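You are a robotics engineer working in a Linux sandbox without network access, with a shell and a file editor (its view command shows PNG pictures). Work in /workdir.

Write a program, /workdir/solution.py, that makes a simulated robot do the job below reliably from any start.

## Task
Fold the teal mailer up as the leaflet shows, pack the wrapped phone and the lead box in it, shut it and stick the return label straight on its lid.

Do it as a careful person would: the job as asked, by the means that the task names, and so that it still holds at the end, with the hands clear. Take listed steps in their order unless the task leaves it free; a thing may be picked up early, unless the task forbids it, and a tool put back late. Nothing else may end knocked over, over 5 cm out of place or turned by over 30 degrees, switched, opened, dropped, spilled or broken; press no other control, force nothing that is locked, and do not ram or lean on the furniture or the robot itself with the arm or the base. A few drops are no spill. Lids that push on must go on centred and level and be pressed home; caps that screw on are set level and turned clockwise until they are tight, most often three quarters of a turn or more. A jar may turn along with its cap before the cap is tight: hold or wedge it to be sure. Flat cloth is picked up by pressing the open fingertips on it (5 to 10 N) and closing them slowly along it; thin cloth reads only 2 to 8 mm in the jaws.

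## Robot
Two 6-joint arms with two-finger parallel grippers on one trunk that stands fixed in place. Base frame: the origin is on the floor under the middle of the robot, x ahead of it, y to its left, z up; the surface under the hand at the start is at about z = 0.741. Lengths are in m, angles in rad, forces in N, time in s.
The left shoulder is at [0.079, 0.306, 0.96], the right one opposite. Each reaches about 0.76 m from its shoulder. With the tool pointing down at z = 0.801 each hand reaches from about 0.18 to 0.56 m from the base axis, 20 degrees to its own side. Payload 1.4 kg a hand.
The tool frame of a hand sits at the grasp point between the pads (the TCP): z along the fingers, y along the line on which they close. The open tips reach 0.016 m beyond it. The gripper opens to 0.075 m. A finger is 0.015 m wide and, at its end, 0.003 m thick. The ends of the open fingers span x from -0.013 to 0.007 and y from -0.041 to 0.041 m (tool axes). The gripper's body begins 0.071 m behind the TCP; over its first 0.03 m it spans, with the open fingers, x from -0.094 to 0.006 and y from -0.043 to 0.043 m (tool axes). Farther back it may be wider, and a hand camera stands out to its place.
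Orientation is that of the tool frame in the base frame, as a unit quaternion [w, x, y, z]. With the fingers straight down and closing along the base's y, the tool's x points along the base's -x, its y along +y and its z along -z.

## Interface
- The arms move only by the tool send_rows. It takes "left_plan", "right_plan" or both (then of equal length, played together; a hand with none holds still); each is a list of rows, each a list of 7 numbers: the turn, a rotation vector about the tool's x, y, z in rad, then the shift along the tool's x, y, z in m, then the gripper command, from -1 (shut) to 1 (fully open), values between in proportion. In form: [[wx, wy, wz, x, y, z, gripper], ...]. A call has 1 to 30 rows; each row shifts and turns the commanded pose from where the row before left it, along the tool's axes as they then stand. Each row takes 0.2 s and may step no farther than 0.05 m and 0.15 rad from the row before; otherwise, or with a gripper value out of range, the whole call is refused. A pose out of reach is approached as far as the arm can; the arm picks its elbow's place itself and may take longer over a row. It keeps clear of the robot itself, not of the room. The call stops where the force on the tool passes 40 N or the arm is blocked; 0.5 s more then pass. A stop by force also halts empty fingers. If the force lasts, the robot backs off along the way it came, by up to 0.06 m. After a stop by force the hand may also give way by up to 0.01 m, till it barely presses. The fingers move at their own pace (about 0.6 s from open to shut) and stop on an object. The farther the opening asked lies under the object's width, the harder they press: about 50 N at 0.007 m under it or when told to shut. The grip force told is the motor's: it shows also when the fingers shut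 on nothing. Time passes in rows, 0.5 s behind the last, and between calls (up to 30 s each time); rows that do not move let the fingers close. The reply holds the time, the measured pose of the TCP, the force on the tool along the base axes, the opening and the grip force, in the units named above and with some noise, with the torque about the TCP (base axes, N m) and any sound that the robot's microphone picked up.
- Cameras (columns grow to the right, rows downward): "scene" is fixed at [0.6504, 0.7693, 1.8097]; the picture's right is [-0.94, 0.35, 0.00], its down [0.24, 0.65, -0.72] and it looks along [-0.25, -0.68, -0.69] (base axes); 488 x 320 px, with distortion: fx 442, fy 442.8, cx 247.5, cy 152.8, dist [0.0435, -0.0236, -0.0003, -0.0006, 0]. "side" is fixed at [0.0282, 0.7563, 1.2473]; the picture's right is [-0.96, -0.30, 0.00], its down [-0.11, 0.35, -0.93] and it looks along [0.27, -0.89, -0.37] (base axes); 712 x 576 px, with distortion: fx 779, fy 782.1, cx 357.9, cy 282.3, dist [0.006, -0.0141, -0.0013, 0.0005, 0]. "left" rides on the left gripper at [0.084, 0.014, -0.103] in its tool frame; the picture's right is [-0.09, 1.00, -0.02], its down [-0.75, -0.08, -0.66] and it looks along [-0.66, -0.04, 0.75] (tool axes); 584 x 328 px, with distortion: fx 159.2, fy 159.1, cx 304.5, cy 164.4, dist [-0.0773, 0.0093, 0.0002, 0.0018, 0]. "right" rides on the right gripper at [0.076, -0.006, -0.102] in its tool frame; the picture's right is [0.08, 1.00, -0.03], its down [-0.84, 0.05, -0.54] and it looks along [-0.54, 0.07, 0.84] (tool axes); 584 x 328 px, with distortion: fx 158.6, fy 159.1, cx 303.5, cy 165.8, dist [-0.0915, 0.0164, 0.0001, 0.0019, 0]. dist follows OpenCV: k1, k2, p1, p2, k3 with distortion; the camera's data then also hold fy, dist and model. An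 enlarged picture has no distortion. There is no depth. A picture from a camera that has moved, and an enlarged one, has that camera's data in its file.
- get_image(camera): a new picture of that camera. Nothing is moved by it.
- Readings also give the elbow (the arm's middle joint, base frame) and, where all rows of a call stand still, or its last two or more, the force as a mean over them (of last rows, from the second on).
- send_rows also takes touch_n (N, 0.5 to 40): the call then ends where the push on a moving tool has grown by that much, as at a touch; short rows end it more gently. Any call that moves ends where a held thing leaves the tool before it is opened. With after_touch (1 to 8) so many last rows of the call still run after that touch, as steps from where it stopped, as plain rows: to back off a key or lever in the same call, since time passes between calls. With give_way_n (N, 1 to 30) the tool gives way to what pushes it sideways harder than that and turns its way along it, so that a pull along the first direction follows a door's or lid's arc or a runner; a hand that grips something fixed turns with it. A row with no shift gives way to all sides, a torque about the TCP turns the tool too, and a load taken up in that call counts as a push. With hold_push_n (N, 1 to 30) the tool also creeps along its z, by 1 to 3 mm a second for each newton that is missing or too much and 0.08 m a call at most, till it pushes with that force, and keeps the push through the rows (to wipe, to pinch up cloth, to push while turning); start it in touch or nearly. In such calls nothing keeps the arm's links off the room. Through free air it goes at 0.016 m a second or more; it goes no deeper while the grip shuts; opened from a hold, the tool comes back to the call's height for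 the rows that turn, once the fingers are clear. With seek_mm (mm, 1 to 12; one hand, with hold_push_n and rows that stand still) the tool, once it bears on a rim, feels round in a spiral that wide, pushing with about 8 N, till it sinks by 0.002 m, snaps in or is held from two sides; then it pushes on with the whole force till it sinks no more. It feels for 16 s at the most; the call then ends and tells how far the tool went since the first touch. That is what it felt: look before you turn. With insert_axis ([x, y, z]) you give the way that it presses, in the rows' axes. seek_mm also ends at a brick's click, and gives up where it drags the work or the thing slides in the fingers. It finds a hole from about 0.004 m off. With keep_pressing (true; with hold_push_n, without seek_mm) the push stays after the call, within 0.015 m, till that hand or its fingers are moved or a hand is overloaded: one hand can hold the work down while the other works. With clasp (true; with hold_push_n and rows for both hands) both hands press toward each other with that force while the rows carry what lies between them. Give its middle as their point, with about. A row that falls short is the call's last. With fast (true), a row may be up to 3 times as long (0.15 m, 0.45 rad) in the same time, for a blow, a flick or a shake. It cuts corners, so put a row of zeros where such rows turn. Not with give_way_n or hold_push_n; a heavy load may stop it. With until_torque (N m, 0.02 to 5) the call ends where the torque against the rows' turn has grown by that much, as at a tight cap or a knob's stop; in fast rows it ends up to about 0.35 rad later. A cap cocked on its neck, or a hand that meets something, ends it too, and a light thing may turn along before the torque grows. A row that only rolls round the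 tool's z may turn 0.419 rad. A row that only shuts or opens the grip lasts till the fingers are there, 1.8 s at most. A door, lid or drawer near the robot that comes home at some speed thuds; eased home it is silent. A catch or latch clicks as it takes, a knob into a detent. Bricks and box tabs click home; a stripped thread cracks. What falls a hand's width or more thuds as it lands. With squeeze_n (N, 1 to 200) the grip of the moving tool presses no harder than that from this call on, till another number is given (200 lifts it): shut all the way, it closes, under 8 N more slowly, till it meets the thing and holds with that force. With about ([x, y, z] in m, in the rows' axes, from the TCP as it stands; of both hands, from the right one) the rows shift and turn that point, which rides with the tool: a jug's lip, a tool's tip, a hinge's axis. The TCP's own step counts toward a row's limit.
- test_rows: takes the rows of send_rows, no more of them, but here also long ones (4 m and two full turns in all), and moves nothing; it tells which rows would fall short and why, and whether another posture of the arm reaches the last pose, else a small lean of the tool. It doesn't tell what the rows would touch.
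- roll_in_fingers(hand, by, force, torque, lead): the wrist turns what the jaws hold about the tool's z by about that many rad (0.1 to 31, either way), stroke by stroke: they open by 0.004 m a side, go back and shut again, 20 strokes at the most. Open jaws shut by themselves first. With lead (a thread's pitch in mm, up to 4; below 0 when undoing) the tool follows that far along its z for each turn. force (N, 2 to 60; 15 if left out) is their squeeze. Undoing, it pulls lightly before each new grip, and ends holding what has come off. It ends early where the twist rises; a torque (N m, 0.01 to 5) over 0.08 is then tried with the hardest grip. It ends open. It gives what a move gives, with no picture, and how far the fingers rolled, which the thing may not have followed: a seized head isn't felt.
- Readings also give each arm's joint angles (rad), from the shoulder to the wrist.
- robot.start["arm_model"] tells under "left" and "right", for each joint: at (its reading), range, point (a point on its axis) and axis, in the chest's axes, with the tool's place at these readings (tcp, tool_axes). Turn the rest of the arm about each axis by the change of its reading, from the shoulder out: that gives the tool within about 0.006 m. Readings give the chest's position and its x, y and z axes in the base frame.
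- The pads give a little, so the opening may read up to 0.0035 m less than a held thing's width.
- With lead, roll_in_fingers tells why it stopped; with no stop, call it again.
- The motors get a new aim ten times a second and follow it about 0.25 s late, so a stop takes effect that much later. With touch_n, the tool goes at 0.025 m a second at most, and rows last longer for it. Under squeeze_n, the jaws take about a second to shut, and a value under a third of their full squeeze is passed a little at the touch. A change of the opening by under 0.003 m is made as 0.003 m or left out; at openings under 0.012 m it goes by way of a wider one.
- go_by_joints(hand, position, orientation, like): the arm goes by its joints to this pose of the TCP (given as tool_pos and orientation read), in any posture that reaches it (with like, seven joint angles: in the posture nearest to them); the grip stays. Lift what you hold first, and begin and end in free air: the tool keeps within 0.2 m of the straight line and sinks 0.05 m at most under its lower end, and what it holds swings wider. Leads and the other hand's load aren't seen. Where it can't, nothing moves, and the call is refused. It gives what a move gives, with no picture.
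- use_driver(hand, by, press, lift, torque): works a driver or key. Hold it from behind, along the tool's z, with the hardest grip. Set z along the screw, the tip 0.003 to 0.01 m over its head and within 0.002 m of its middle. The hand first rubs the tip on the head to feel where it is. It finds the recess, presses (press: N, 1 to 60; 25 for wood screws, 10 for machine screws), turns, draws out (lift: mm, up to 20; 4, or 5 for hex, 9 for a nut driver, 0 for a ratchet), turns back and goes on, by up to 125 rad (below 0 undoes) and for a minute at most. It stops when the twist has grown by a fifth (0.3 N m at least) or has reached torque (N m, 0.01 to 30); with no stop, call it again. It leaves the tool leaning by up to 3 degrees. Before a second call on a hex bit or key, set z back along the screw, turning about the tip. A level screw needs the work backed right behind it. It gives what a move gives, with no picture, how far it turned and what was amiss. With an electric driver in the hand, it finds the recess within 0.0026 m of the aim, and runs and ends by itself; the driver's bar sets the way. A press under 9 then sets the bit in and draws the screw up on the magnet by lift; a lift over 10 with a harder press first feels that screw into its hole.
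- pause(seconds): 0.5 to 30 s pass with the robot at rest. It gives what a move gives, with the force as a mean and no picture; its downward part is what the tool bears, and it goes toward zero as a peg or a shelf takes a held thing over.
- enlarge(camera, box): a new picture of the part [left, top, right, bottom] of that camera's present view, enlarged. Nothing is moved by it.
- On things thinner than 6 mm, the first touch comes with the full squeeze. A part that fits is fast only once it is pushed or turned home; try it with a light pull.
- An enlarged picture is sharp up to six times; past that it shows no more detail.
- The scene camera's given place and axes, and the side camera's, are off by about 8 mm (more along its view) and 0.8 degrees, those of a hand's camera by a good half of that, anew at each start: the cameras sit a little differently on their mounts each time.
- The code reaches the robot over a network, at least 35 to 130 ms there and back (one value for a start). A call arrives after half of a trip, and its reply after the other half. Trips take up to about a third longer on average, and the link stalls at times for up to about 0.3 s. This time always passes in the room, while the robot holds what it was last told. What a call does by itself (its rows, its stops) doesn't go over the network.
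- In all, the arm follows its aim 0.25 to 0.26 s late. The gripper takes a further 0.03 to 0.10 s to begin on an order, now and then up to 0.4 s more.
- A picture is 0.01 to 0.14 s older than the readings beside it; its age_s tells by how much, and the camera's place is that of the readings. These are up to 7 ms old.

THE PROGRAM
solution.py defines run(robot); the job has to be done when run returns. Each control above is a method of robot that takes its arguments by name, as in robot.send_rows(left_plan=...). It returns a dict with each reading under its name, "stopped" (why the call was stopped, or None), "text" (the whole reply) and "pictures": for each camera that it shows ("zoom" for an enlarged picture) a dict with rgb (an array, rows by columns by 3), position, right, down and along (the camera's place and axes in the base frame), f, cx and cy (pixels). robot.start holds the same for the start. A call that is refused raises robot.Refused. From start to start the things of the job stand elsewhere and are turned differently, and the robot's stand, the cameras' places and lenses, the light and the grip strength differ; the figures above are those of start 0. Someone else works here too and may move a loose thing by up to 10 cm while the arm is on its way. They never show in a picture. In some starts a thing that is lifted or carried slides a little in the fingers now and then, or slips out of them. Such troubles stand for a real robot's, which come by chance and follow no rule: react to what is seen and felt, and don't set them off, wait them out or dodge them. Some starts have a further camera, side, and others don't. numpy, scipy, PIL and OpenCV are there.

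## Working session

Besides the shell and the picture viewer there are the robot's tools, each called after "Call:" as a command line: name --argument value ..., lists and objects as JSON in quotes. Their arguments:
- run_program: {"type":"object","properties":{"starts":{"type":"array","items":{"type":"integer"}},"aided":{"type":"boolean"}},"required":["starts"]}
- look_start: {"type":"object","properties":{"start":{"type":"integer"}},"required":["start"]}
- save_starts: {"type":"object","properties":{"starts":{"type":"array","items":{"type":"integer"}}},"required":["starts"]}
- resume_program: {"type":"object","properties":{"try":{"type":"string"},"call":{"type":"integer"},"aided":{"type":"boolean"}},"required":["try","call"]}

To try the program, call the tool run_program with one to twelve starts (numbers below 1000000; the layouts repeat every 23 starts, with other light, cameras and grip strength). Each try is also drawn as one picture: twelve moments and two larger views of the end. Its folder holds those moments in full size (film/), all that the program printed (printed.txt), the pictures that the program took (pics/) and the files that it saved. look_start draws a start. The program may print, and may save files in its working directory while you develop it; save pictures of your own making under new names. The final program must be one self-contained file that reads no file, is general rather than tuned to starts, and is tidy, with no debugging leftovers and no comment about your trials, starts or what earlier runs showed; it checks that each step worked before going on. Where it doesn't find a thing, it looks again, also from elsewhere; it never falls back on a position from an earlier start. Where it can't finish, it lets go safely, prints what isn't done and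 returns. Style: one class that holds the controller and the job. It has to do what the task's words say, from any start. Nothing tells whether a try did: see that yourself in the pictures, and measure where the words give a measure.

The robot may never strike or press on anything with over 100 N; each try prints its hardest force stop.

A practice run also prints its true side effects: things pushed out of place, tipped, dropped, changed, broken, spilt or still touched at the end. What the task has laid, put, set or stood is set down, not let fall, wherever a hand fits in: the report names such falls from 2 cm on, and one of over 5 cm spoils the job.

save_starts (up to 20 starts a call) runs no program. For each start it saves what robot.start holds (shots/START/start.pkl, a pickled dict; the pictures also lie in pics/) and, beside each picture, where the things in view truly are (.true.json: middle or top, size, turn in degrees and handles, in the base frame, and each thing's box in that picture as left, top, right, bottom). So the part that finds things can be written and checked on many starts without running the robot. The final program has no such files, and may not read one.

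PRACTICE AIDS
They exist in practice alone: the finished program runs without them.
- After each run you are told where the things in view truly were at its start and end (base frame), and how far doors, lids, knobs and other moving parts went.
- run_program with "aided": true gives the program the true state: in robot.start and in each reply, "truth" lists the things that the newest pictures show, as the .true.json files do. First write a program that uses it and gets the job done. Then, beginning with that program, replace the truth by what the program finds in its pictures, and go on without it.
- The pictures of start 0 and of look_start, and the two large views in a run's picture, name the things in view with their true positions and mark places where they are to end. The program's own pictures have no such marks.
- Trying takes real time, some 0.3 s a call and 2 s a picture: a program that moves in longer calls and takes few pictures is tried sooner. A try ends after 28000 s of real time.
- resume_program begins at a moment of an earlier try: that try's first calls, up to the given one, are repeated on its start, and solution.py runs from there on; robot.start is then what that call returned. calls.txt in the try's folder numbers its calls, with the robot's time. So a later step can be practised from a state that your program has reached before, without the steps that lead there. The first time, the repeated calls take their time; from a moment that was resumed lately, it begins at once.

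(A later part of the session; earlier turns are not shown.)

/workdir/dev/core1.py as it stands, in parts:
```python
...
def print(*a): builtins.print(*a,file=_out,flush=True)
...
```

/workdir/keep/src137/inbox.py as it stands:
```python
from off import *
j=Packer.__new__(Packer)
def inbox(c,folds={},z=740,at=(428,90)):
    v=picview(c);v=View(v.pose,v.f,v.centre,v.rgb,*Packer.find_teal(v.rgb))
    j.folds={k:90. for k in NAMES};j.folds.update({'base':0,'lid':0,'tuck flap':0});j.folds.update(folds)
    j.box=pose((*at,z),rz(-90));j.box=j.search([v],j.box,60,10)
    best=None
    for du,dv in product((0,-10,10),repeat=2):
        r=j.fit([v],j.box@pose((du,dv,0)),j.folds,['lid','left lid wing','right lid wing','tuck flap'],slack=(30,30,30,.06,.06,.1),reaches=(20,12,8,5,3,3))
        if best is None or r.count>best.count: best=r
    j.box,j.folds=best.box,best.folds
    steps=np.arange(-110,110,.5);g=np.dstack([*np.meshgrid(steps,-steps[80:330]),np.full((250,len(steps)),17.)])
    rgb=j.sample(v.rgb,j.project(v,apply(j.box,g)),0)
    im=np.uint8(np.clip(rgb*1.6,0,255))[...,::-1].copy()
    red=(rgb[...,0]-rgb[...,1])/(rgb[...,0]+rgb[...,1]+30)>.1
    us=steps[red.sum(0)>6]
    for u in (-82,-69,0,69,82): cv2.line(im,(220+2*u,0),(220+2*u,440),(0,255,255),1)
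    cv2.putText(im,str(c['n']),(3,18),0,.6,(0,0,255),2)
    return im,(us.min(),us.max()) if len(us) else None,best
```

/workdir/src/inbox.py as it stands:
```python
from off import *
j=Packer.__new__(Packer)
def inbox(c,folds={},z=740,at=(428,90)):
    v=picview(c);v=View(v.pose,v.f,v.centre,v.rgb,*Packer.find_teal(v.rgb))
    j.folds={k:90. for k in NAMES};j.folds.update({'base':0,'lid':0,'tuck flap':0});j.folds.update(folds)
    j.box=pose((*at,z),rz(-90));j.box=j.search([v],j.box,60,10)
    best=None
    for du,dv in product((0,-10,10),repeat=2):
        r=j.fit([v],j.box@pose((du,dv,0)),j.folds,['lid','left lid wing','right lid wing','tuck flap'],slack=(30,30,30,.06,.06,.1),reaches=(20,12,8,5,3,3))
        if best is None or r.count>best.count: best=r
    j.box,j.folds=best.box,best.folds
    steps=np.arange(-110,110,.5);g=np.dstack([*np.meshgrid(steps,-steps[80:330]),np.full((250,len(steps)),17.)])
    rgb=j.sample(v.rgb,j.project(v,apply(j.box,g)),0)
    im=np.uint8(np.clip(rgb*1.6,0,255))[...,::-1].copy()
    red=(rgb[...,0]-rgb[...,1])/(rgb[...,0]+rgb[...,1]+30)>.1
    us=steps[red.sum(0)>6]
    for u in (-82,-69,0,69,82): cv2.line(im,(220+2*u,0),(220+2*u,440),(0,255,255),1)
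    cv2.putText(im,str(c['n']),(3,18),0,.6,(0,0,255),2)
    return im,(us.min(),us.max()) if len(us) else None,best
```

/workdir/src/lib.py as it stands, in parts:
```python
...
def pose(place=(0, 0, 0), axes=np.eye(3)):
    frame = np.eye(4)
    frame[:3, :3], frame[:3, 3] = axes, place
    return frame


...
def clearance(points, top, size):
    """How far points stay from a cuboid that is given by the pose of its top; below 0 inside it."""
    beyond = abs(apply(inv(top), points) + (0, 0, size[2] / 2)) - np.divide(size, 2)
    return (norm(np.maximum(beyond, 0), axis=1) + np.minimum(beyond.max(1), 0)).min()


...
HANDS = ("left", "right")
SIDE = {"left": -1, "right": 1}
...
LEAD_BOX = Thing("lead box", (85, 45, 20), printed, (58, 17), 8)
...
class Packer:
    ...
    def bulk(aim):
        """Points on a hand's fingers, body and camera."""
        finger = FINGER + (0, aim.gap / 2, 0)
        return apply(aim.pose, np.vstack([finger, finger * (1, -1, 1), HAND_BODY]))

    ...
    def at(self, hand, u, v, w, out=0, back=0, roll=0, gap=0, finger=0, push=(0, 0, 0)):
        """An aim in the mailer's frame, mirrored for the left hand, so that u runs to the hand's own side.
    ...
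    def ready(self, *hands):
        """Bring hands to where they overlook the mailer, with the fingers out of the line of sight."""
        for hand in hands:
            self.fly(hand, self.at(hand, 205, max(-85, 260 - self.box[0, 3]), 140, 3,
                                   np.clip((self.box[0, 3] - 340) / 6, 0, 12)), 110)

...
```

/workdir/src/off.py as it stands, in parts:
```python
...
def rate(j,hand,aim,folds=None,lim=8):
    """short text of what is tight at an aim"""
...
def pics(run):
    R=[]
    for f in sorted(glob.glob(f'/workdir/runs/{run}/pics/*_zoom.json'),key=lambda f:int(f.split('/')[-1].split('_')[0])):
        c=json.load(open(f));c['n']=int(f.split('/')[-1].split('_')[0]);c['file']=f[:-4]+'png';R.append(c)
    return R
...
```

```bash
cd /workdir/src; cat dev.py off.py build.py; sed -n 1,81p x_exp.py | grep -n "def "
```

```text
# ================================================================ development harness
import pickle, base64, zlib, time, sys, traceback
np.set_printoptions(suppress=True, linewidth=220, precision=1)
OUT = open('out.txt', 'w')
def vec(a, d=0): return '(' + ','.join('%.*f' % (d, x) for x in a) + ')'
def short(n): return ''.join(w[0] for w in n.split()) if 'wing' not in n else n[0]+'W'
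STRICT = False
class Spy:
    def __init__(s, robot): s.r = robot; s.n = 0; s.truth = {}; s.fresh = set(); s.take(robot.start); s.t = robot.start['time_s']
    def take(s, r, moved=True):
        if moved: s.fresh = set()
        for t in r.get('truth', []):
            n = t['name'].replace('teal mailer ', ''); s.truth[n] = t; s.fresh.add(n)
    def __getattr__(s, k):
        f = getattr(s.r, k)
        if k in ('start', 'Refused'): return f
        def g(**kw):
            r = f(**kw); s.n += 1; s.take(r, k not in ('enlarge', 'get_image', 'test_rows')); s.t = r.get('time_s', s.t)
            if k in ('send_rows', 'go_by_joints', 'pause'):
                extra = [l for l in r['text'].split('\n') if not l.startswith(('left_', 'right_', 'chest', 'time_s')) and ('joints allow' not in l or 'reach' in l or 'lean' in l) and not l.startswith('stops so far')]
                extra += [l[-90:] for l in r['text'].split('\n') if l not in extra and re.search('click|thud|sound|heard|crack', l)]
                if extra: print('  !! call', s.n, 't%.0f' % s.t, [a for a in kw if 'plan' in a], 'STOP' if r['stopped'] else '', ' '.join(extra).replace('out of reach, approached as far as the arm can','short').replace('; the commanded pose is now the measured one','')[:330], file=OUT, flush=True)
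                if r['stopped'] and STRICT and 'left the tool' not in r['text']: raise RuntimeError('force stop')
            return r
        return g
class Dev(Packer):
    saved = []
    def note(s, *a): print('[%d t%.0f c%.0f]' % (s.robot.n, s.robot.t, time.process_time()), *a, file=OUT, flush=True)
    def true_box(s):
        m = s.robot.truth['teal mailer']; return pose(1e3*np.array(m['centre']), rz(m['yaw']))
    def report(s, tag='', names=()):
        R = s.robot
        f = ' '.join('%s=%.0f%s' % (short(n), s.folds[n], '(%.0f)' % R.truth[n]['now'] if n in R.fresh else '') for n in NAMES[1:] if n in names or n in ('front wall','back wall') and s.folds[n] or abs(s.ang(n)-s.folds[n]) > 7)
        e = ''
        if 'teal mailer' in R.fresh:
            if not hasattr(s, 'G'): s.G = s.box[:3, 3] - s.true_box()[:3, 3]; s.note('gauge', s.G)
            e = 'err %s %.1f tilt %s' % ((s.box[:2, 3] - s.G[:2] - s.true_box()[:2, 3]).round(), heading(s.box) - heading(s.true_box()), R.truth['teal mailer']['tilt'])
        s.note(tag, s.box[:2, 3].round(), '%.1f' % heading(s.box), e, f)
    def interpret(s, views, ranges, or_else=()):
        before = dict(G=getattr(s,'G',None), box=s.box, folds=dict(s.folds), ranges=ranges, or_else=or_else, n=s.robot.n, views=[(v.pose, v.f, v.centre, cv2.imencode('.png', v.rgb.round().astype(np.uint8))[1]) for v in views], truth={n: s.robot.truth[n] for n in s.robot.fresh})
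        r = Packer.interpret(s, views, ranges, or_else)
        pickle.dump(dict(before, after=(s.box, s.folds)), open('look%04d.pkl' % s.robot.n, 'wb'))
        s.report('look %d %.2f' % (r.count, r.share), ranges)
        if r.share < .3 or any(abs(s.folds[n] - s.ang(n)) > 30 for n in NAMES[1:]): s.note('?? MISREAD')
        return r
    def view(s, hand, points=None, corner=None):
        v = Packer.view(s, hand, points, corner)
        if KEEP: pickle.dump(dict(view=(v.pose, v.f, v.centre, cv2.imencode('.png', v.rgb.round().astype(np.uint8))[1]), box=s.box, folds=s.folds, truth=s.robot.truth), open('view%04d.pkl' % s.robot.n, 'wb'))
        return v
    def move_both(s, paths, speed=100):
        r = Packer.move_both(s, paths, speed)
        for h in paths:
            a = s.arms[h]
            print(SIDE[h], norm(a.push), *a.joints.round(4), *s.read_joints(h), *a.sense.round(2), *s.error_terms(h, a.joints, a.sense)[1].round(2), file=open('lag.txt', 'a'))
        return r
    def where(s, hand, tag='', finger=0):
        m = [SIDE[hand], 1, 1]; B = inv(s.box)
        s.note(tag, hand[0], vec(apply(B @ s.tip(hand), (0, -SIDE[hand]*finger*500*s.reply[hand+'_finger_gap'], 0))*m, 1), 'miss', vec(B[:3, :3] @ (s.tip(hand) - s.arms[hand].goal)[:3, 3]*m), 'rot %.0f' % np.degrees(norm(untwist(inv(s.tip(hand)) @ s.arms[hand].goal)[3:])), 'F', vec(B[:3, :3] @ s.reply[hand+'_ft_force']*m), 'gap %.1f' % (1e3*s.reply[hand+'_finger_gap']),
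               ' '.join('%s=%.0f' % (short(n), s.robot.truth[n]['now']) for n in NAMES[1:] if n in s.robot.fresh and abs(s.robot.truth[n]['now']) > 2))
    def pad(s, hand, finger=1): return apply(inv(s.box) @ s.tip(hand), (0, -SIDE[hand]*finger*500*s.reply[hand+'_finger_gap'], 0))*[SIDE[hand], 1, 1]
    def ang(s, n): return s.robot.truth[n]['now'] if n in s.robot.fresh else np.nan
    def things(s):
        s.note('things', *['%s %s %.0f err %s %.0f%s' % (t.name[:4], vec(p[:2, 3]), heading(p), vec(p[:2, 3] - s.G[:2] - 1e3*np.array(s.robot.truth[t.name]['centre'][:2])), wrap(heading(p) - s.robot.truth[t.name]['yaw'], 90), '' if t.name in s.robot.fresh else '?') for t, p in s.places.items() if t.name in s.robot.truth])
    def shot(s, cam='side', half=170, p=None, save=True):
        S = s.cams.get(cam)
        if S is None: return
        q = apply(inv(s.camera_pose(S)), apply(s.box, (0, 20, 60)) if p is None else p); u = S['f']*q[:2]/q[2] + (S['cx'], S['cy']); k = half*S['f']/q[2]; H, W = S['shape']
        r = s.robot.enlarge(camera=cam, box=[int(max(0, u[0]-k*W/H)), int(max(0, u[1]-k)), int(min(W, u[0]+k*W/H)), int(min(H, u[1]+k))])
        if save: cv2.imwrite('s%04d.png' % s.robot.n, r['pictures']['zoom']['rgb'][..., ::-1])
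    def peek(s, tag='', *names):
        s.shot(); s.shot('scene', save=False); R = s.robot
        for h in HANDS:
            if not {'front wall','back wall',*names} <= R.fresh: R.get_image(camera=h)
        B = inv(s.box); m = R.truth['teal mailer']
        loc = lambda n: vec(apply(B, 1e3*np.array(R.truth[n]['centre']) + s.G)) if n in R.fresh else '?'
        s.note(tag, loc('teal mailer'), 'yaw %.0f tilt %s' % (m['yaw'] - heading(s.box), m['tilt']), *[short(n) + loc(n) for n in names], *['%s=%.0f' % (short(n), R.truth[n]['now']) for n in NAMES[1:] if n in R.fresh and abs(R.truth[n]['now']) > 2 and (abs(R.truth[n]['now'] - s.folds[n]) > 6 or n in NAMES[1:3] or n[-3:] == 'top' and s.folds[n] < 90)])
    def snap(s, hand, points=None):
        v = s.view(hand, points); cv2.imwrite('s%04d.png' % s.robot.n, np.uint8(v.rgb[::-1, ::-1, ::-1]))
    def see(s, hand, tag='', finger=0):
        s.peek(); s.robot.fresh = set(); s.where(hand, tag, finger)
    def trial(s, name):
        done = s.__dict__.setdefault('tried', set())
        if name in done or name not in TRIAL: return False
        done.add(name); on = int(s.arms['left'].zero[0]*1000) % TRIAL[name] == 0
        if on: s.note('TRIAL', name)
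        return on
    def ok(s, x): assert x
    def adopt(s):
        s.peek('adopt'); m = s.true_box(); s.box = pose(np.r_[m[:2, 3] + s.G[:2], s.box[2, 3]], m[:3, :3])
        for n in NAMES[1:]: s.folds[n] = s.robot.truth[n]['now'] if n in s.robot.fresh else s.folds[n]
    def checkpoint(s, name):
        d = {k: v for k, v in s.__dict__.items() if k not in ('robot', 'reply')}; d['places'] = {t.name: p for t, p in s.places.items()}
        pickle.dump(dict(d=d, n=s.robot.n, key=s.reply['left_joint angles']+s.reply['right_joint angles']), open('ck_%s.pkl' % name, 'wb')); s.note('== checkpoint', name, 'call', s.robot.n)
def run(robot):
    spy = Spy(robot); stages = STAGES
    if RESUME:
        key = np.array(robot.start['left_joint angles']+robot.start['right_joint angles'])
        ck = min(pickle.loads(zlib.decompress(base64.b64decode(RESUME))), key=lambda c: abs(key-c['key']).max())
        job = Dev.__new__(Dev); job.__dict__.update(ck['d']); job.robot = spy; job.reply = robot.start; spy.n = ck['n']; job.clicks = 0
        for a in job.arms.values(): a.source = getattr(a, 'source', None)
        job.places = {t: ck['d']['places'][t.name] for t in (PHONE, LEAD_BOX, LABEL) if t.name in ck['d'].get('places', {})}
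    else:
        job = Dev(spy); job.cams = {k: dict({a: b for a, b in v.items() if a != 'rgb'}, shape=v['rgb'].shape[:2]) for k, v in robot.start['pictures'].items()}
    try:
        for name in stages:
            assert any(job.attempt(getattr(job, name)) for _ in range(3)); job.wait(0.5); job.checkpoint(name)
    except Exception:
        job.note('FAILED', repr(sys.exc_info()[1]), [(f.name, f.lineno) for f in traceback.extract_tb(sys.exc_info()[2])][1:])

        job.wait(0.5)
        for n in NAMES[1:]: job.folds[n] = spy.truth[n]['now'] if n in spy.truth else job.folds[n]
        job.checkpoint('fail')
import pickle,glob,sys,numpy as np,cv2
sys.path.insert(0,'/workdir/src')
from lib import *
from rep import *
np.set_printoptions(suppress=True, linewidth=220, precision=1)
def job(run,name):
    f=sorted(glob.glob(f'/workdir/runs/{run}*/ck_{name}.pkl'))[0]
    j=Packer.__new__(Packer);j.__dict__.update(pickle.load(open(f,'rb'))['d']);j.note=print;return j
def mkview(t):
    rgb=cv2.imdecode(t[3],1).astype(np.float32);return View(t[0],t[1],t[2],rgb,*Packer.find_teal(rgb))
G=np.array(list(product(np.arange(-208,210,6.),np.arange(-112,280,6.),[0])));G=np.vstack([G[panel_at(G)<255],EDGES.place-0.6*EDGES.outward]);GP=panel_at(G);G,GP=G[GP<255],GP[GP<255]
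def skin(j,folds=None):
    f=(j.box@panel_frames(folds or j.folds))[GP];return np.einsum('nij,nj->ni',f[:,:3,:3],G)+f[:,:3,3]
def sbox(p,lo,hi):
    b=abs(p-np.add(lo,hi)/2)-np.subtract(hi,lo)/2;return norm(np.maximum(b,0),axis=1)+np.minimum(b.max(1),0)
def sdf(T,gap,pts):
    p=apply(inv(T),pts);d=-p[:,2];Z=[0,14,28,47,61,70,86]
    e=np.interp(d,Z,[-6,-18,-30,-47,-70,-98,-98]);t=np.minimum(np.interp(d,Z,[2.3,4.5,6.7,14,20,24,24]),max(43-gap/2,12));y=abs(p[:,1])-gap/2
    b=np.c_[np.maximum(p[:,0]-6,(e-p[:,0])*.72),np.maximum(-y if gap>1 else -9,(y-t)*.97),np.maximum(-d,d-86)]
    cyl=np.c_[norm(p[:,:2]-(-44,0),axis=1)-32,abs(d-160)-55]
    S=lambda b:norm(np.maximum(b,0),axis=1)+np.minimum(b.max(1),0)
    return dict(fin=S(b),body=np.minimum(sbox(p,(-98,-43,-108),(6,43,-86)),S(cyl)),cam=np.minimum(sbox(p,(70,-25,-150),(103,25,-112)),sbox(p,(-20,-6,-140),(75,6,-125))))
def short(n): return ''.join(w[0] for w in n.split()) if 'wing' not in n else n[0]+'W'
def cmd(j,h,a,s=1):
    q=j.solve(h,a.pose);return j.chain(h,q+s*np.array(a.push)@j.jacobian(h,q)[:3]/STIFFNESS)
def apart(j,h,a,b,modes=((0,0),(1,1))):
    R=[]
    for s,t in modes:
        A,B=cmd(j,h,a,s),cmd(j,OTHER[h],b,t)
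        seg=lambda P:np.vstack([np.linspace(a,b,12) for a,b in zip(P[2:],P[3:])])
        R.append((min(d.min() for d in sdf(B[0],b.gap,j.bulk(Aim(A[0],a.gap))).values()),norm(seg(A[1])[:,None]-seg(B[1]),axis=2).min()))
    return np.min(R,axis=0)
def rate(j,hand,aim,folds=None,lim=8):
    """short text of what is tight at an aim"""
    out=[];gap=aim.gap or 0
    s=j.shortfall(hand,aim.pose,aim.push)
    if s>.6: out.append('REACH%.0f'%s)
    B=j.bulk(Aim(aim.pose,gap));h=B[2*len(FINGER):,2].min()-j.box[2,3]
    if h<32: out.append('table%.0f'%h)
    for k,d in sdf(aim.pose,gap,skin(j,folds)).items():
        for i,n in enumerate(NAMES):
            m=d[GP==i].min()
            if m<(lim if k!='fin' else lim/2): out.append('%s/%s%.0f'%(k[0],short(n),m))
    o=j.arms[OTHER[hand]];m,k=apart(j,hand,Aim(aim.pose,gap,aim.push),Aim(o.goal,o.gap,o.push))
    if m<25: out.append('OTHER%.0f'%m)
    if k<100: out.append('ARMS%.0f'%k)
    return ' '.join(out)
class Dry(Packer):
    def read_joints(s,h): return s.arms[h].joints
    def send(s,p): return True
    def wait(s,t): pass
    def squeeze(s,h,f,gap=0):
        s.arms[h].gap=gap;return 1.8
    def shot(s,*a,**k): pass
    def where(s,*a,**k): pass
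    snap=report=things=peek=see=checkpoint=where
    def ang(s,n): return 0
    def opening(s,h): return s.arms[h].gap
    def look(s,*names,**k):
        for n in names: s.folds[n]=88
    def settle(s,*a): pass
    def trial(s,*a): pass
    def against(s,hand,name,angle,*a,**k):
        r=Packer.against(s,hand,name,angle,*a,**k);i0=NAMES.index(name);p=apply(inv(s.box@panel_frames({**s.folds,name:angle})[i0]),s.bulk(r)[:2*len(FINGER)]);p=p[panel_at(p)==i0];s.touch[r.pose.tobytes()]=abs(p[p[:,2].argmax(),:2]).round();s.memo[r.pose.tobytes()]={name:angle};return r
    def track(s,hand,aim,count):
        m=s.memo.get(aim.pose.tobytes(),{})
        r=rate(s,hand,Aim(aim.pose,s.arms[hand].gap if aim.gap is None else aim.gap),{**s.folds,**m},s.lim)
        if r and r!=s.last: print(' ',hand[0],(apply(inv(s.box),aim.pose[:3,3])*(SIDE[hand],1,1)).round().astype(int),*[round(x) for x in m.values()],r,s.touch.get(aim.pose.tobytes(),''))
        s.last=r
        try: return Packer.track(s,hand,aim,count)
        except Unfinished: s.arms[hand].goal=aim.pose;s.arms[hand].joints=s.solve(hand,aim.pose);print('  UNREACHABLE');return []
def dry(run,name,X=400,Y=0,yaw=-90,**folds):
    j=job(run,name);j.__class__=Dry;j.memo={};j.touch={};j.lim=8;j.note=lambda *a:0;j.last='';j.box=pose((X,Y,j.box[2,3]),rz(yaw))
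    for n in NAMES: j.folds[n]=folds.get(short(n),0)
    for h,a in j.arms.items(): a.goal=j.rest_pose(h);a.joints=j.solve(h,a.goal);a.push=np.zeros(3);a.astray=False
    return j
def overlay(j,views,w=520,crop=True):
    r=[]
    for v in views:
        im=np.clip(v.rgb*1.25,0,255).astype(np.uint8)[...,::-1].copy();im[v.vote==0]=im[v.vote==0]//2+(60,0,60);k=3;im=cv2.resize(im,None,fx=k,fy=k)
        px=j.visible_edges(v,j.box,j.folds)[1]
        for p in px: cv2.circle(im,tuple(np.int32(p*k+1).tolist()),2,(0,0,255),-1)
        if crop and len(px):
            c=(px.min(0)+px.max(0))/2*k;h=(np.ptp(px,axis=0)/(1,.7)).max()*k*.58
            im=cv2.getRectSubPix(im,(int(2*h),int(1.4*h)),tuple(c))
        r.append(cv2.resize(im[::-1,::-1],(w,int(.7*w)),interpolation=cv2.INTER_AREA))
    return np.hstack(r)
def relook(code):
    a,b,c=code.split('/');d=pickle.load(open(f'/workdir/runs/{a}_start{b}/look{int(c):04d}.pkl','rb'))
    j=Packer.__new__(Packer);j.locked=d.get('locked',set());j.box=d['box'];j.folds=dict(d['folds']);V=[mkview(v) for v in d['views']];j.found=j.interpret(V,list(d['ranges']));return j,V,d

import json
def pics(run):
    R=[]
    for f in sorted(glob.glob(f'/workdir/runs/{run}/pics/*_zoom.json'),key=lambda f:int(f.split('/')[-1].split('_')[0])):
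        c=json.load(open(f));c['n']=int(f.split('/')[-1].split('_')[0]);c['file']=f[:-4]+'png';R.append(c)
    return R
def picview(c):
    rgb=cv2.GaussianBlur(cv2.imread(c['file'])[...,::-1].astype(np.float32),(0,0),.7)
    return View(Packer.camera_pose(c),c['f'],np.array([c['cx'],c['cy']]),rgb,None,None)
def surveys(run):
    P=pics(run);R=[];k=0
    while k<len(P)-3:
        if all(P[k+i]['n']==P[k]['n']+i and norm(np.subtract(P[k+i]['position'],P[k]['position']))<.002 for i in range(4)): R.append(P[k:k+4]);k+=4
        else: k+=1
    return R
def ortho(views,around,half):
    steps=np.arange(-half,half+1.);grid=np.dstack([*np.meshgrid(steps,steps),np.zeros((len(steps),)*2)])+around
    return cv2.GaussianBlur(np.max([Packer.sample(v.rgb,Packer.project(v,grid),0) for v in views],axis=0),(0,0),.7)
#!/usr/bin/env python3
# build.py stage1,stage2 [resume: runprefix(es) checkpointname] ; env KEEP=1 saves all views
import sys,glob,os,pickle,zlib,base64
os.chdir('/workdir/src')
src=''.join(open(f).read() for f in sorted(glob.glob('[a-z]_*.py')))
res=''
ALL='calibrate,make_room,fold_back_wall,fold_front_wall,fold_all_ears,fold_sides,pack,fold_flaps,shut,stick_label,inspect'.split(',')
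if ':' in sys.argv[1]:
    a,b=sys.argv[1].split(':');sys.argv[1]=','.join(ALL[ALL.index(a) if a else 0:ALL.index(b)+1 if b else None])
if len(sys.argv)>2:
    cks=[]
    for p in sys.argv[2].split(','):
        for f in sorted(glob.glob(f'/workdir/runs/{p}*/ck_{sys.argv[3]}.pkl')):
            cks.append(pickle.load(open(f,'rb')));print(f.split('/')[3],'call',cks[-1]['n'])
    res=base64.b64encode(zlib.compress(pickle.dumps(cks))).decode()
open('/workdir/solution.py','w').write(src+open('dev.py').read()+f"STAGES={sys.argv[1].split(',')!r}\nTRIAL=dict({os.environ.get('TRIAL','')})\nKEEP={os.environ.get('KEEP','')!r}\nRESUME={res!r}\n")
open('/workdir/src/lib.py','w').write(src)
compile(open('/workdir/solution.py').read(),'solution.py','exec')
2:    def lerr(self,top,tag=''):
5:    def lab(self,tag,cam='side'):
9:    def grips(self):
26:    def botch(self):
27:        def p(l, f=2): return self.at('left', 0, 58 - 85 * sin(l), 60 + 85 * cos(l), 30, max(-10, l / 2 - 20), 90, 0, push=(0, 0, -f))
28:        def pinch(lid, tuck, gap=0, radius=25, push=(0, 0, -3)): return self.on_tuck(15, lid, tuck, radius, lid + tuck, gap, 0, push)
35:    def probe(self):
41:    def film_crease(self):
44:        def finger(angle):
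47:        def S(tag):
65:    def st(self,hand):
70:    def holds_test(self):
```

```bash
cd /workdir/src; sed -n 1,66p e_fold.py; sed -n '/def wall_grip/,/def take_front/p' e_fold.py; cat ../dev/T; cd /workdir; dev/T <<'E'
from inbox import *
out=[]
for run in ('137_start317','134_start301','137_start320'):
    calls=[l.split() for l in open(f'/workdir/runs/{run}/calls.txt') if 'enlarge' in l];P=pics(run);N=[int(c[0]) for c in calls]
    pairs=[k for k in range(len(N)-1) if N[k+1]==N[k]+1 and N[k]-1 not in N and N[k]+2 not in N and float(calls[k][1])>700]
    print(run,[(k,P[k]['n'],calls[k][1]) for k in pairs])
E
```

```text
    # ------------------------------------------------------------ folding

    def ready(self, *hands):
        """Bring hands to where they overlook the mailer, with the fingers out of the line of sight."""
        for hand in hands:
            self.fly(hand, self.at(hand, 205, max(-85, 260 - self.box[0, 3]), 140, 3,
                                   np.clip((self.box[0, 3] - 340) / 6, 0, 12)), 110)

    def drag(self):
        """Slide the blank to the work place with a hand on each outer wall."""
        shift, spots = self.bench @ inv(self.box), {}
        for hand in HANDS:
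            options = [self.at(hand, 120, v, 1, 10, back, roll).pose
                       for v, roll, back in product((-10, 35, 85), (90, 60), (0, 10, 20, 30))
                       if v < 56 or not self.folds["back wall"]]
            spots[hand] = min(options, key=lambda spot: round(sum(
                self.shortfall(hand, raised(frame, height)) for frame in (spot, shift @ spot) for height in (0, 50))))
            self.fly(hand, Aim(raised(spots[hand], 20), 0), 90)
        self.move_both({hand: [spots[hand], Aim(spots[hand], 0, (0, 0, -3))] for hand in HANDS}, 40)
        ends = {hand: shift @ self.tip(hand) for hand in HANDS}
        aims = {hand: shift @ spots[hand] for hand in HANDS}
        for _ in range(3):
            self.move_both({hand: [Aim(aims[hand], 0, (0, 0, -3))] for hand in HANDS}, 40)
            aims = {hand: pose((ends[hand] - self.tip(hand))[:3, 3].clip(-15, 15) * (0.8, 0.8, 0)) @ aims[hand]
                    for hand in HANDS}
        self.move_both({hand: [shift @ spots[hand], raised(shift @ spots[hand], 90)] for hand in HANDS})
        self.box = self.bench
        self.look()

    def tow(self):
        """Slide the mailer to the work place by its upright front wall."""
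        hand = min(HANDS, key=lambda hand: round(self.shortfall(hand, self.wall_grip(hand, height=80).pose)))
        self.take_front_wall(hand)
        self.move(hand, self.wall_grip(hand))
        self.box = self.bench
        self.move(hand, self.wall_grip(hand, height=6), speed=40)
        self.leave_front_wall(hand)
        self.ready(*HANDS)
        self.look()

    def shove(self):
        """Slide the shut mailer to the work place with the left fingertips on its lid."""
        def pads(w, force=0):
            return self.at("left", 0, -10, w, 0, 20, 0, 70, push=(0, 0, -force))

        self.fly("left", pads(80), 110)
        self.move("left", pads(58), pads(58, 4), speed=40)
        self.box = self.bench
        self.move("left", pads(58, 4), pads(58), pads(80), speed=40)
        self.ready("left")
        self.look(hands=["left"])

    def put_in_place(self, tolerance=35):
        """Bring the mailer to the work place, if it lies farther from it than a tolerance and can be taken hold of."""
        if 20 < self.folds["lid"] <= 85:
            return
        for _ in range(4):
            if distance(self.box, self.bench) < tolerance:
                return
            slide = self.shove if self.folds["lid"] > 85 else self.tow if self.folds["front wall"] > 68 else self.drag
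            slide()
        if distance(self.box, self.bench) > 35:
            raise Unfinished("the mailer could not be slid to where both hands reach it")

    def hold(self, hand, u, v, out, back, roll, force, height=80):
    def wall_grip(self, hand, gap=0, press=0, height=4):
        """An aim with the front wall between the fingers, one of which stands on the base."""
        return self.at(hand, 47, -56 - gap / 12, height, 28, 1.5, 90, gap, push=(0, 0, -press))

    def take_front_wall(self, hand):
#!/bin/bash
# run python from stdin with off.py loaded
rm -f /workdir/view/a.png; cd /workdir/src; (echo "from off import *"; cat) > /workdir/src/tmp0.py; python3 tmp0.py
137_start317 [(102, 512, '754.7'), (106, 531, '781.8'), (113, 563, '821.2'), (120, 592, '858.1'), (124, 614, '904.1'), (128, 636, '948.8'), (132, 656, '979.5'), (135, 670, '1009.1'), (138, 696, '1058.6'), (141, 717, '1105.9'), (144, 737, '1152.1'), (147, 762, '1203.8'), (150, 786, '1253.8')]
134_start301 [(94, 511, '772.8'), (101, 546, '818.9'), (108, 577, '860.5'), (112, 605, '912.4'), (116, 633, '964.4'), (120, 656, '1011.9'), (124, 684, '1064.3'), (128, 703, '1093.1'), (131, 718, '1123.0'), (134, 744, '1173.6'), (137, 768, '1224.6'), (140, 791, '1275.8'), (143, 812, '1323.4'), (146, 834, '1372.6'), (159, 918, '1516.4'), (161, 922, '1520.8')]
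137_start320 [(104, 483, '721.7'), (110, 544, '822.2'), (117, 575, '862.7'), (124, 609, '906.0'), (128, 631, '952.4'), (132, 659, '1005.7'), (136, 683, '1053.8'), (140, 708, '1086.6'), (143, 722, '1117.5'), (146, 744, '1164.4'), (159, 811, '1292.0'), (161, 815, '1296.7')]
```

```bash
cd /workdir; dev/T <<'E'
rows=[]
for run,k in (('137_start317',132),('134_start301',128),('137_start320',140)):
    P=pics(run)
    rows.append(np.hstack([cv2.resize(cv2.imread(P[k+i]['file'])[::-1,::-1],(700,393)) for i in (0,1)]))
cv2.imwrite('/workdir/view/a.png',np.vstack(rows))
E
```

```text
(no output)
```

View /workdir/view/a.png

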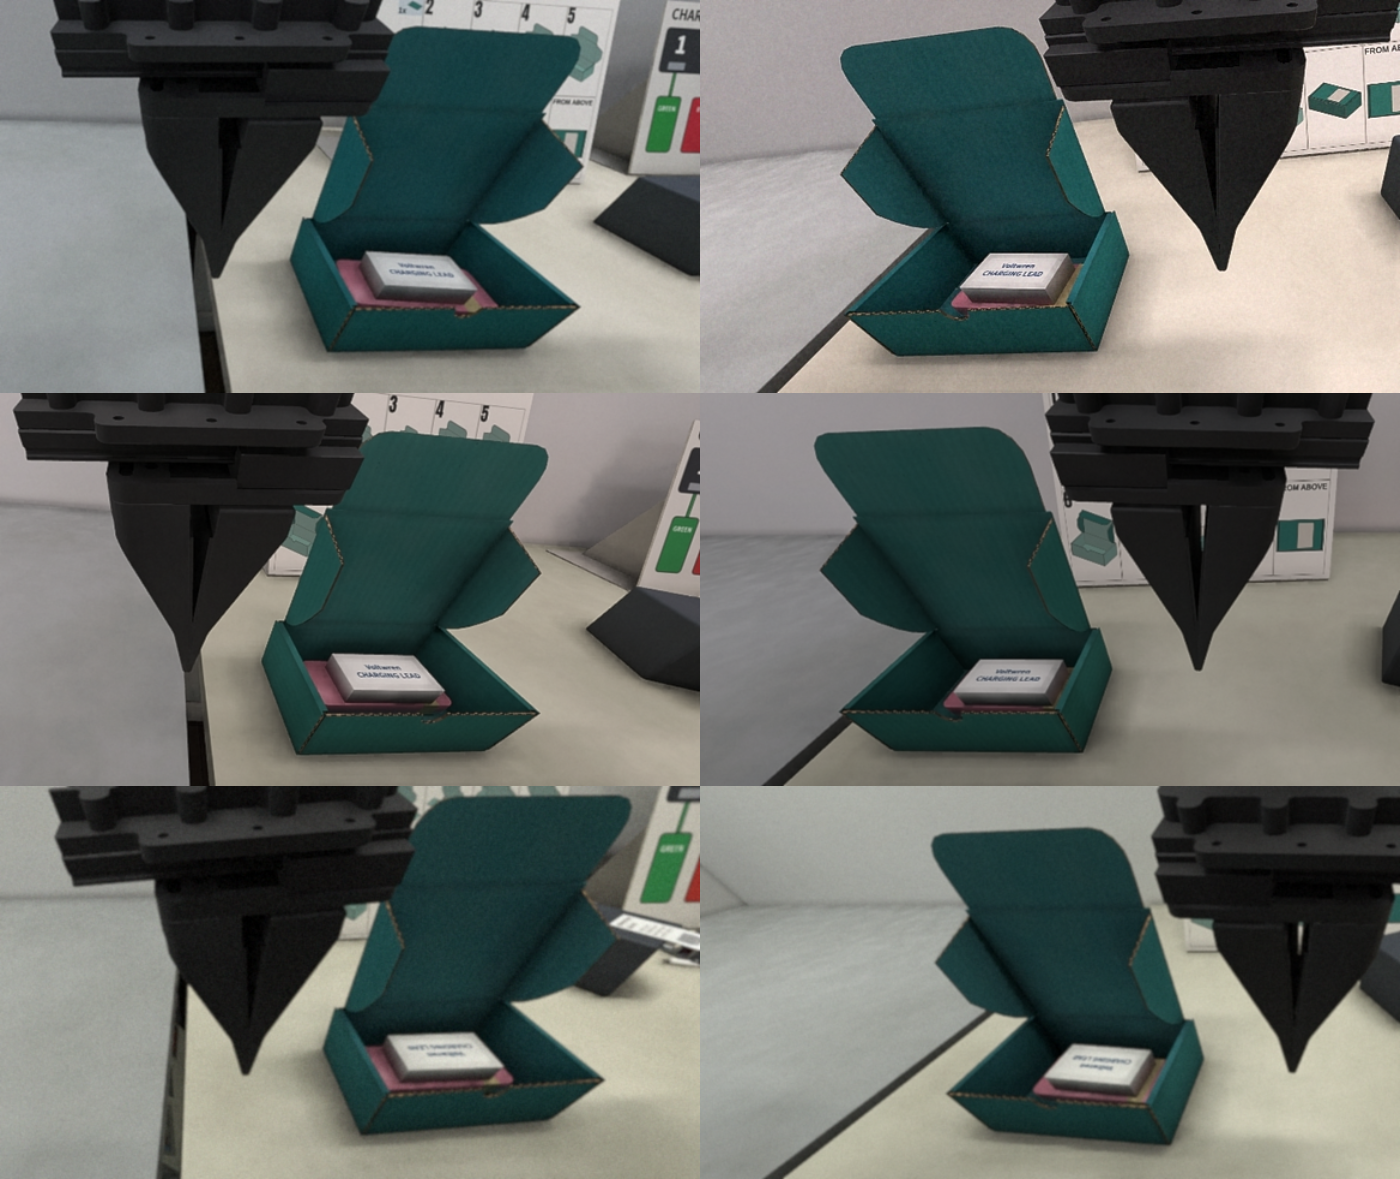

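```bash
cd /workdir; dev/T <<'E'
F=dict(fw=89,bw=90,lfe=90,rfe=90,lbe=90,rbe=90,low=90,row=90,lwt=90,rwt=90,liw=90,riw=90,lW=90,rW=90,tf=55,l=3)
for X,Y in((428,90),(445,115),(410,60)):
  j=dry('138_start317','pack',X,Y,**F)
  j.ready(*HANDS)
  print(X,Y)
  for out,back,roll in ((20,20,90),(20,26,90),(20,32,90),(28,26,90),(12,26,90),(10,30,60),(0,35,30),(-8,35,0),(15,30,70)):
    R=[]
    for h in HANDS:
      for u,v,w in ((42,6,17),(58,6,17),(45,-15,62),(45,-35,95)):
        a=j.at(h,u,v,w,out,back,roll,push=(0,0,-4*(w<20)))
        lb=clearance(j.bulk(a),j.box@pose((SIDE[h]*(u-14-42.5),11,38)),LEAD_BOX.size)
        R.append(rate(j,h,a)+(' lb%.0f'%lb if u==42 else ''))
    print(' ',out,back,roll,' | '.join(R))
E
```

```text
428 90
  20 20 90 b/lW-2 lb0 | b/lW-10 |  |  | b/rW-2 lb0 | b/rW-10 |  | 
  20 26 90 b/lW0 lb-1 | b/lW-2 |  |  | b/rW0 lb-1 | b/rW-2 |  | 
  20 32 90 b/lW8 lb-2 | b/lW7 |  |  | b/rW8 lb-2 | b/rW7 |  | 
  28 26 90 b/lW-2 lb2 | f/lfe3 f/lwt-0 f/liw-0 b/lW-1 |  |  | b/rW-2 lb2 | f/rfe3 f/rwt-0 f/riw-0 b/rW-1 |  | 
  12 26 90  lb-3 | b/lW-2 |  |  |  lb-3 | b/rW-2 |  | 
  10 30 60  lb-1 | b/lW2 | b/tf-4 |  |  lb-1 | b/rW2 | b/tf-4 | 
  0 35 30 b/l8 lb1 | b/l8 b/lW6 | f/tf2 b/tf-9 |  | b/l8 lb1 | b/l8 b/rW6 | f/tf2 b/tf-9 | 
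  -8 35 0  lb5 | b/lW-3 | f/tf1 b/tf-6 |  |  lb5 | b/rW-3 | f/tf0 b/tf-6 | 
  15 30 70 b/lW7 lb-0 | b/lW1 | b/tf3 |  | b/rW7 lb-0 | b/rW1 | b/tf3 | 
445 115
  20 20 90 b/lW-2 lb0 | b/lW-10 |  |  | b/rW-2 lb0 | b/rW-10 |  | 
  20 26 90 b/lW0 lb-1 | b/lW-2 |  |  | b/rW0 lb-1 | b/rW-2 |  | 
  20 32 90 b/lW8 lb-2 | b/lW7 |  |  | b/rW8 lb-2 | b/rW7 |  | 
  28 26 90 b/lW-2 lb2 | f/lfe3 f/lwt-0 f/liw-0 b/lW-1 |  |  | b/rW-2 lb2 | f/rfe3 f/rwt-0 f/riw-0 b/rW-1 |  | 
  12 26 90  lb-3 | b/lW-2 |  |  |  lb-3 | b/rW-2 |  | 
  10 30 60  lb-1 | b/lW2 | b/tf-4 |  |  lb-1 | b/rW2 | b/tf-4 | 
  0 35 30 b/l8 lb1 | b/l8 b/lW6 | f/tf2 b/tf-9 |  | b/l8 lb1 | b/l8 b/rW6 | f/tf2 b/tf-9 | 
  -8 35 0  lb5 | b/lW-3 | f/tf1 b/tf-6 |  |  lb5 | b/rW-3 | f/tf0 b/tf-6 | 
  15 30 70 b/lW7 lb-0 | b/lW1 | b/tf3 |  | b/rW7 lb-0 | b/rW1 | b/tf3 | 
410 60
  20 20 90 b/lW-2 lb0 | b/lW-10 |  |  | b/rW-2 lb0 | b/rW-10 |  | 
  20 26 90 b/lW0 lb-1 | b/lW-2 |  |  | b/rW0 lb-1 | b/rW-2 |  | 
  20 32 90 b/lW8 lb-2 | b/lW7 |  |  | b/rW8 lb-2 | b/rW7 |  | 
  28 26 90 b/lW-2 lb2 | f/lfe3 f/lwt-0 f/liw-0 b/lW-1 |  |  | b/rW-2 lb2 | f/rfe3 f/rwt-0 f/riw-0 b/rW-1 |  | 
  12 26 90  lb-3 | b/lW-2 |  |  |  lb-3 | b/rW-2 |  | 
  10 30 60  lb-1 | b/lW2 | b/tf-4 |  |  lb-1 | b/rW2 | b/tf-4 | 
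  0 35 30 b/l8 lb1 | b/l8 b/lW6 | f/tf2 b/tf-9 |  | b/l8 lb1 | b/l8 b/rW6 | f/tf2 b/tf-9 | 
  -8 35 0  lb5 | b/lW-3 | f/tf1 b/tf-6 |  |  lb5 | b/rW-3 | f/tf0 b/tf-6 | 
  15 30 70 b/lW7 lb-0 | b/lW1 | b/tf3 |  | b/rW7 lb-0 | b/rW1 | b/tf3 | 
```

```bash
cd /workdir; dev/T <<'E'
F=dict(fw=89,bw=90,lfe=90,rfe=90,lbe=90,rbe=90,low=90,row=90,lwt=90,rwt=90,liw=90,riw=90,lW=93,rW=93,tf=55,l=3)
for X,Y in((428,90),(400,60)):
  j=dry('138_start317','pack',X,Y,**F)
  j.ready(*HANDS)
  print(X,Y)
  for out,back,roll in ((-10,40,0),(-14,38,0),(-8,40,15),(0,40,25),(0,38,40),(8,36,50),(12,35,65),(22,33,90)):
    R=[]
    for h in HANDS:
      for u,v,w in ((42,4,17),(60,4,17),(45,-10,37),(45,-45,80),(60,-45,80),(45,-45,110),(120,-65,125)):
        a=j.at(h,u,v,w,out,back,roll,push=(0,0,-4*(w<20)))
        lb=clearance(j.bulk(a),j.box@pose((SIDE[h]*(u-14-42.5),11,38)),LEAD_BOX.size)
        R.append(rate(j,h,a,lim=10)+(' lb%.0f'%lb if u==42 else ''))
    print(' ',out,back,roll,' | '.join(R))
E
```

```text
428 90
  -10 40 0 table32 lb3 | table32 b/lW-2 |  |  |  |  |  | table32 lb3 | table32 b/rW-2 |  |  |  |  | 
  -14 38 0  lb2 | b/lW5 | b/tf9 |  |  |  |  |  lb2 | b/rW5 | b/tf9 |  |  |  | 
  -8 40 15  lb2 | b/lW9 | b/tf8 |  |  |  |  |  lb2 | b/rW9 | b/tf8 |  |  |  | 
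  0 40 25  lb2 | b/lW5 | b/tf8 |  |  |  |  |  lb2 | b/rW5 | b/tf8 |  |  |  | 
  0 38 40 f/fw4 lb-1 | f/fw4 | b/tf9 |  |  |  |  | f/fw4 lb-1 | f/fw4 | b/tf9 |  |  |  | 
  8 36 50  lb-0 | b/lW7 | b/tf9 |  |  |  |  |  lb-0 | b/rW7 | b/tf9 |  |  |  | 
  12 35 65 f/fw4 lb-1 | f/fw4 b/lW10 |  |  |  |  |  | f/fw4 lb-1 | f/fw4 b/rW10 |  |  |  |  | 
  22 33 90 f/fw2 lb-1 | f/fw3 f/lwt3 f/liw3 |  |  |  |  |  | f/fw2 lb-1 | f/fw3 f/rwt3 f/riw3 |  |  |  |  | 
400 60
  -10 40 0 table32 lb3 | table32 b/lW-2 |  |  |  |  |  | table32 lb3 | table32 b/rW-2 |  |  |  |  | 
  -14 38 0  lb2 | b/lW5 | b/tf9 |  |  |  |  |  lb2 | b/rW5 | b/tf9 |  |  |  | 
  -8 40 15  lb2 | b/lW9 | b/tf8 |  |  |  |  |  lb2 | b/rW9 | b/tf8 |  |  |  | 
  0 40 25  lb2 | b/lW5 | b/tf8 |  |  |  |  |  lb2 | b/rW5 | b/tf8 |  |  |  | 
  0 38 40 f/fw4 lb-1 | f/fw4 | b/tf9 |  |  |  |  | f/fw4 lb-1 | f/fw4 | b/tf9 |  |  |  | 
  8 36 50  lb-0 | b/lW7 | b/tf9 |  |  |  |  |  lb-0 | b/rW7 | b/tf9 |  |  |  | 
  12 35 65 f/fw4 lb-1 | f/fw4 b/lW10 |  |  |  |  |  | f/fw4 lb-1 | f/fw4 b/rW10 |  |  |  |  | 
  22 33 90 f/fw2 lb-1 | f/fw3 f/lwt3 f/liw3 |  |  |  |  |  | f/fw2 lb-1 | f/fw3 f/rwt3 f/riw3 |  |  |  |  | 
```

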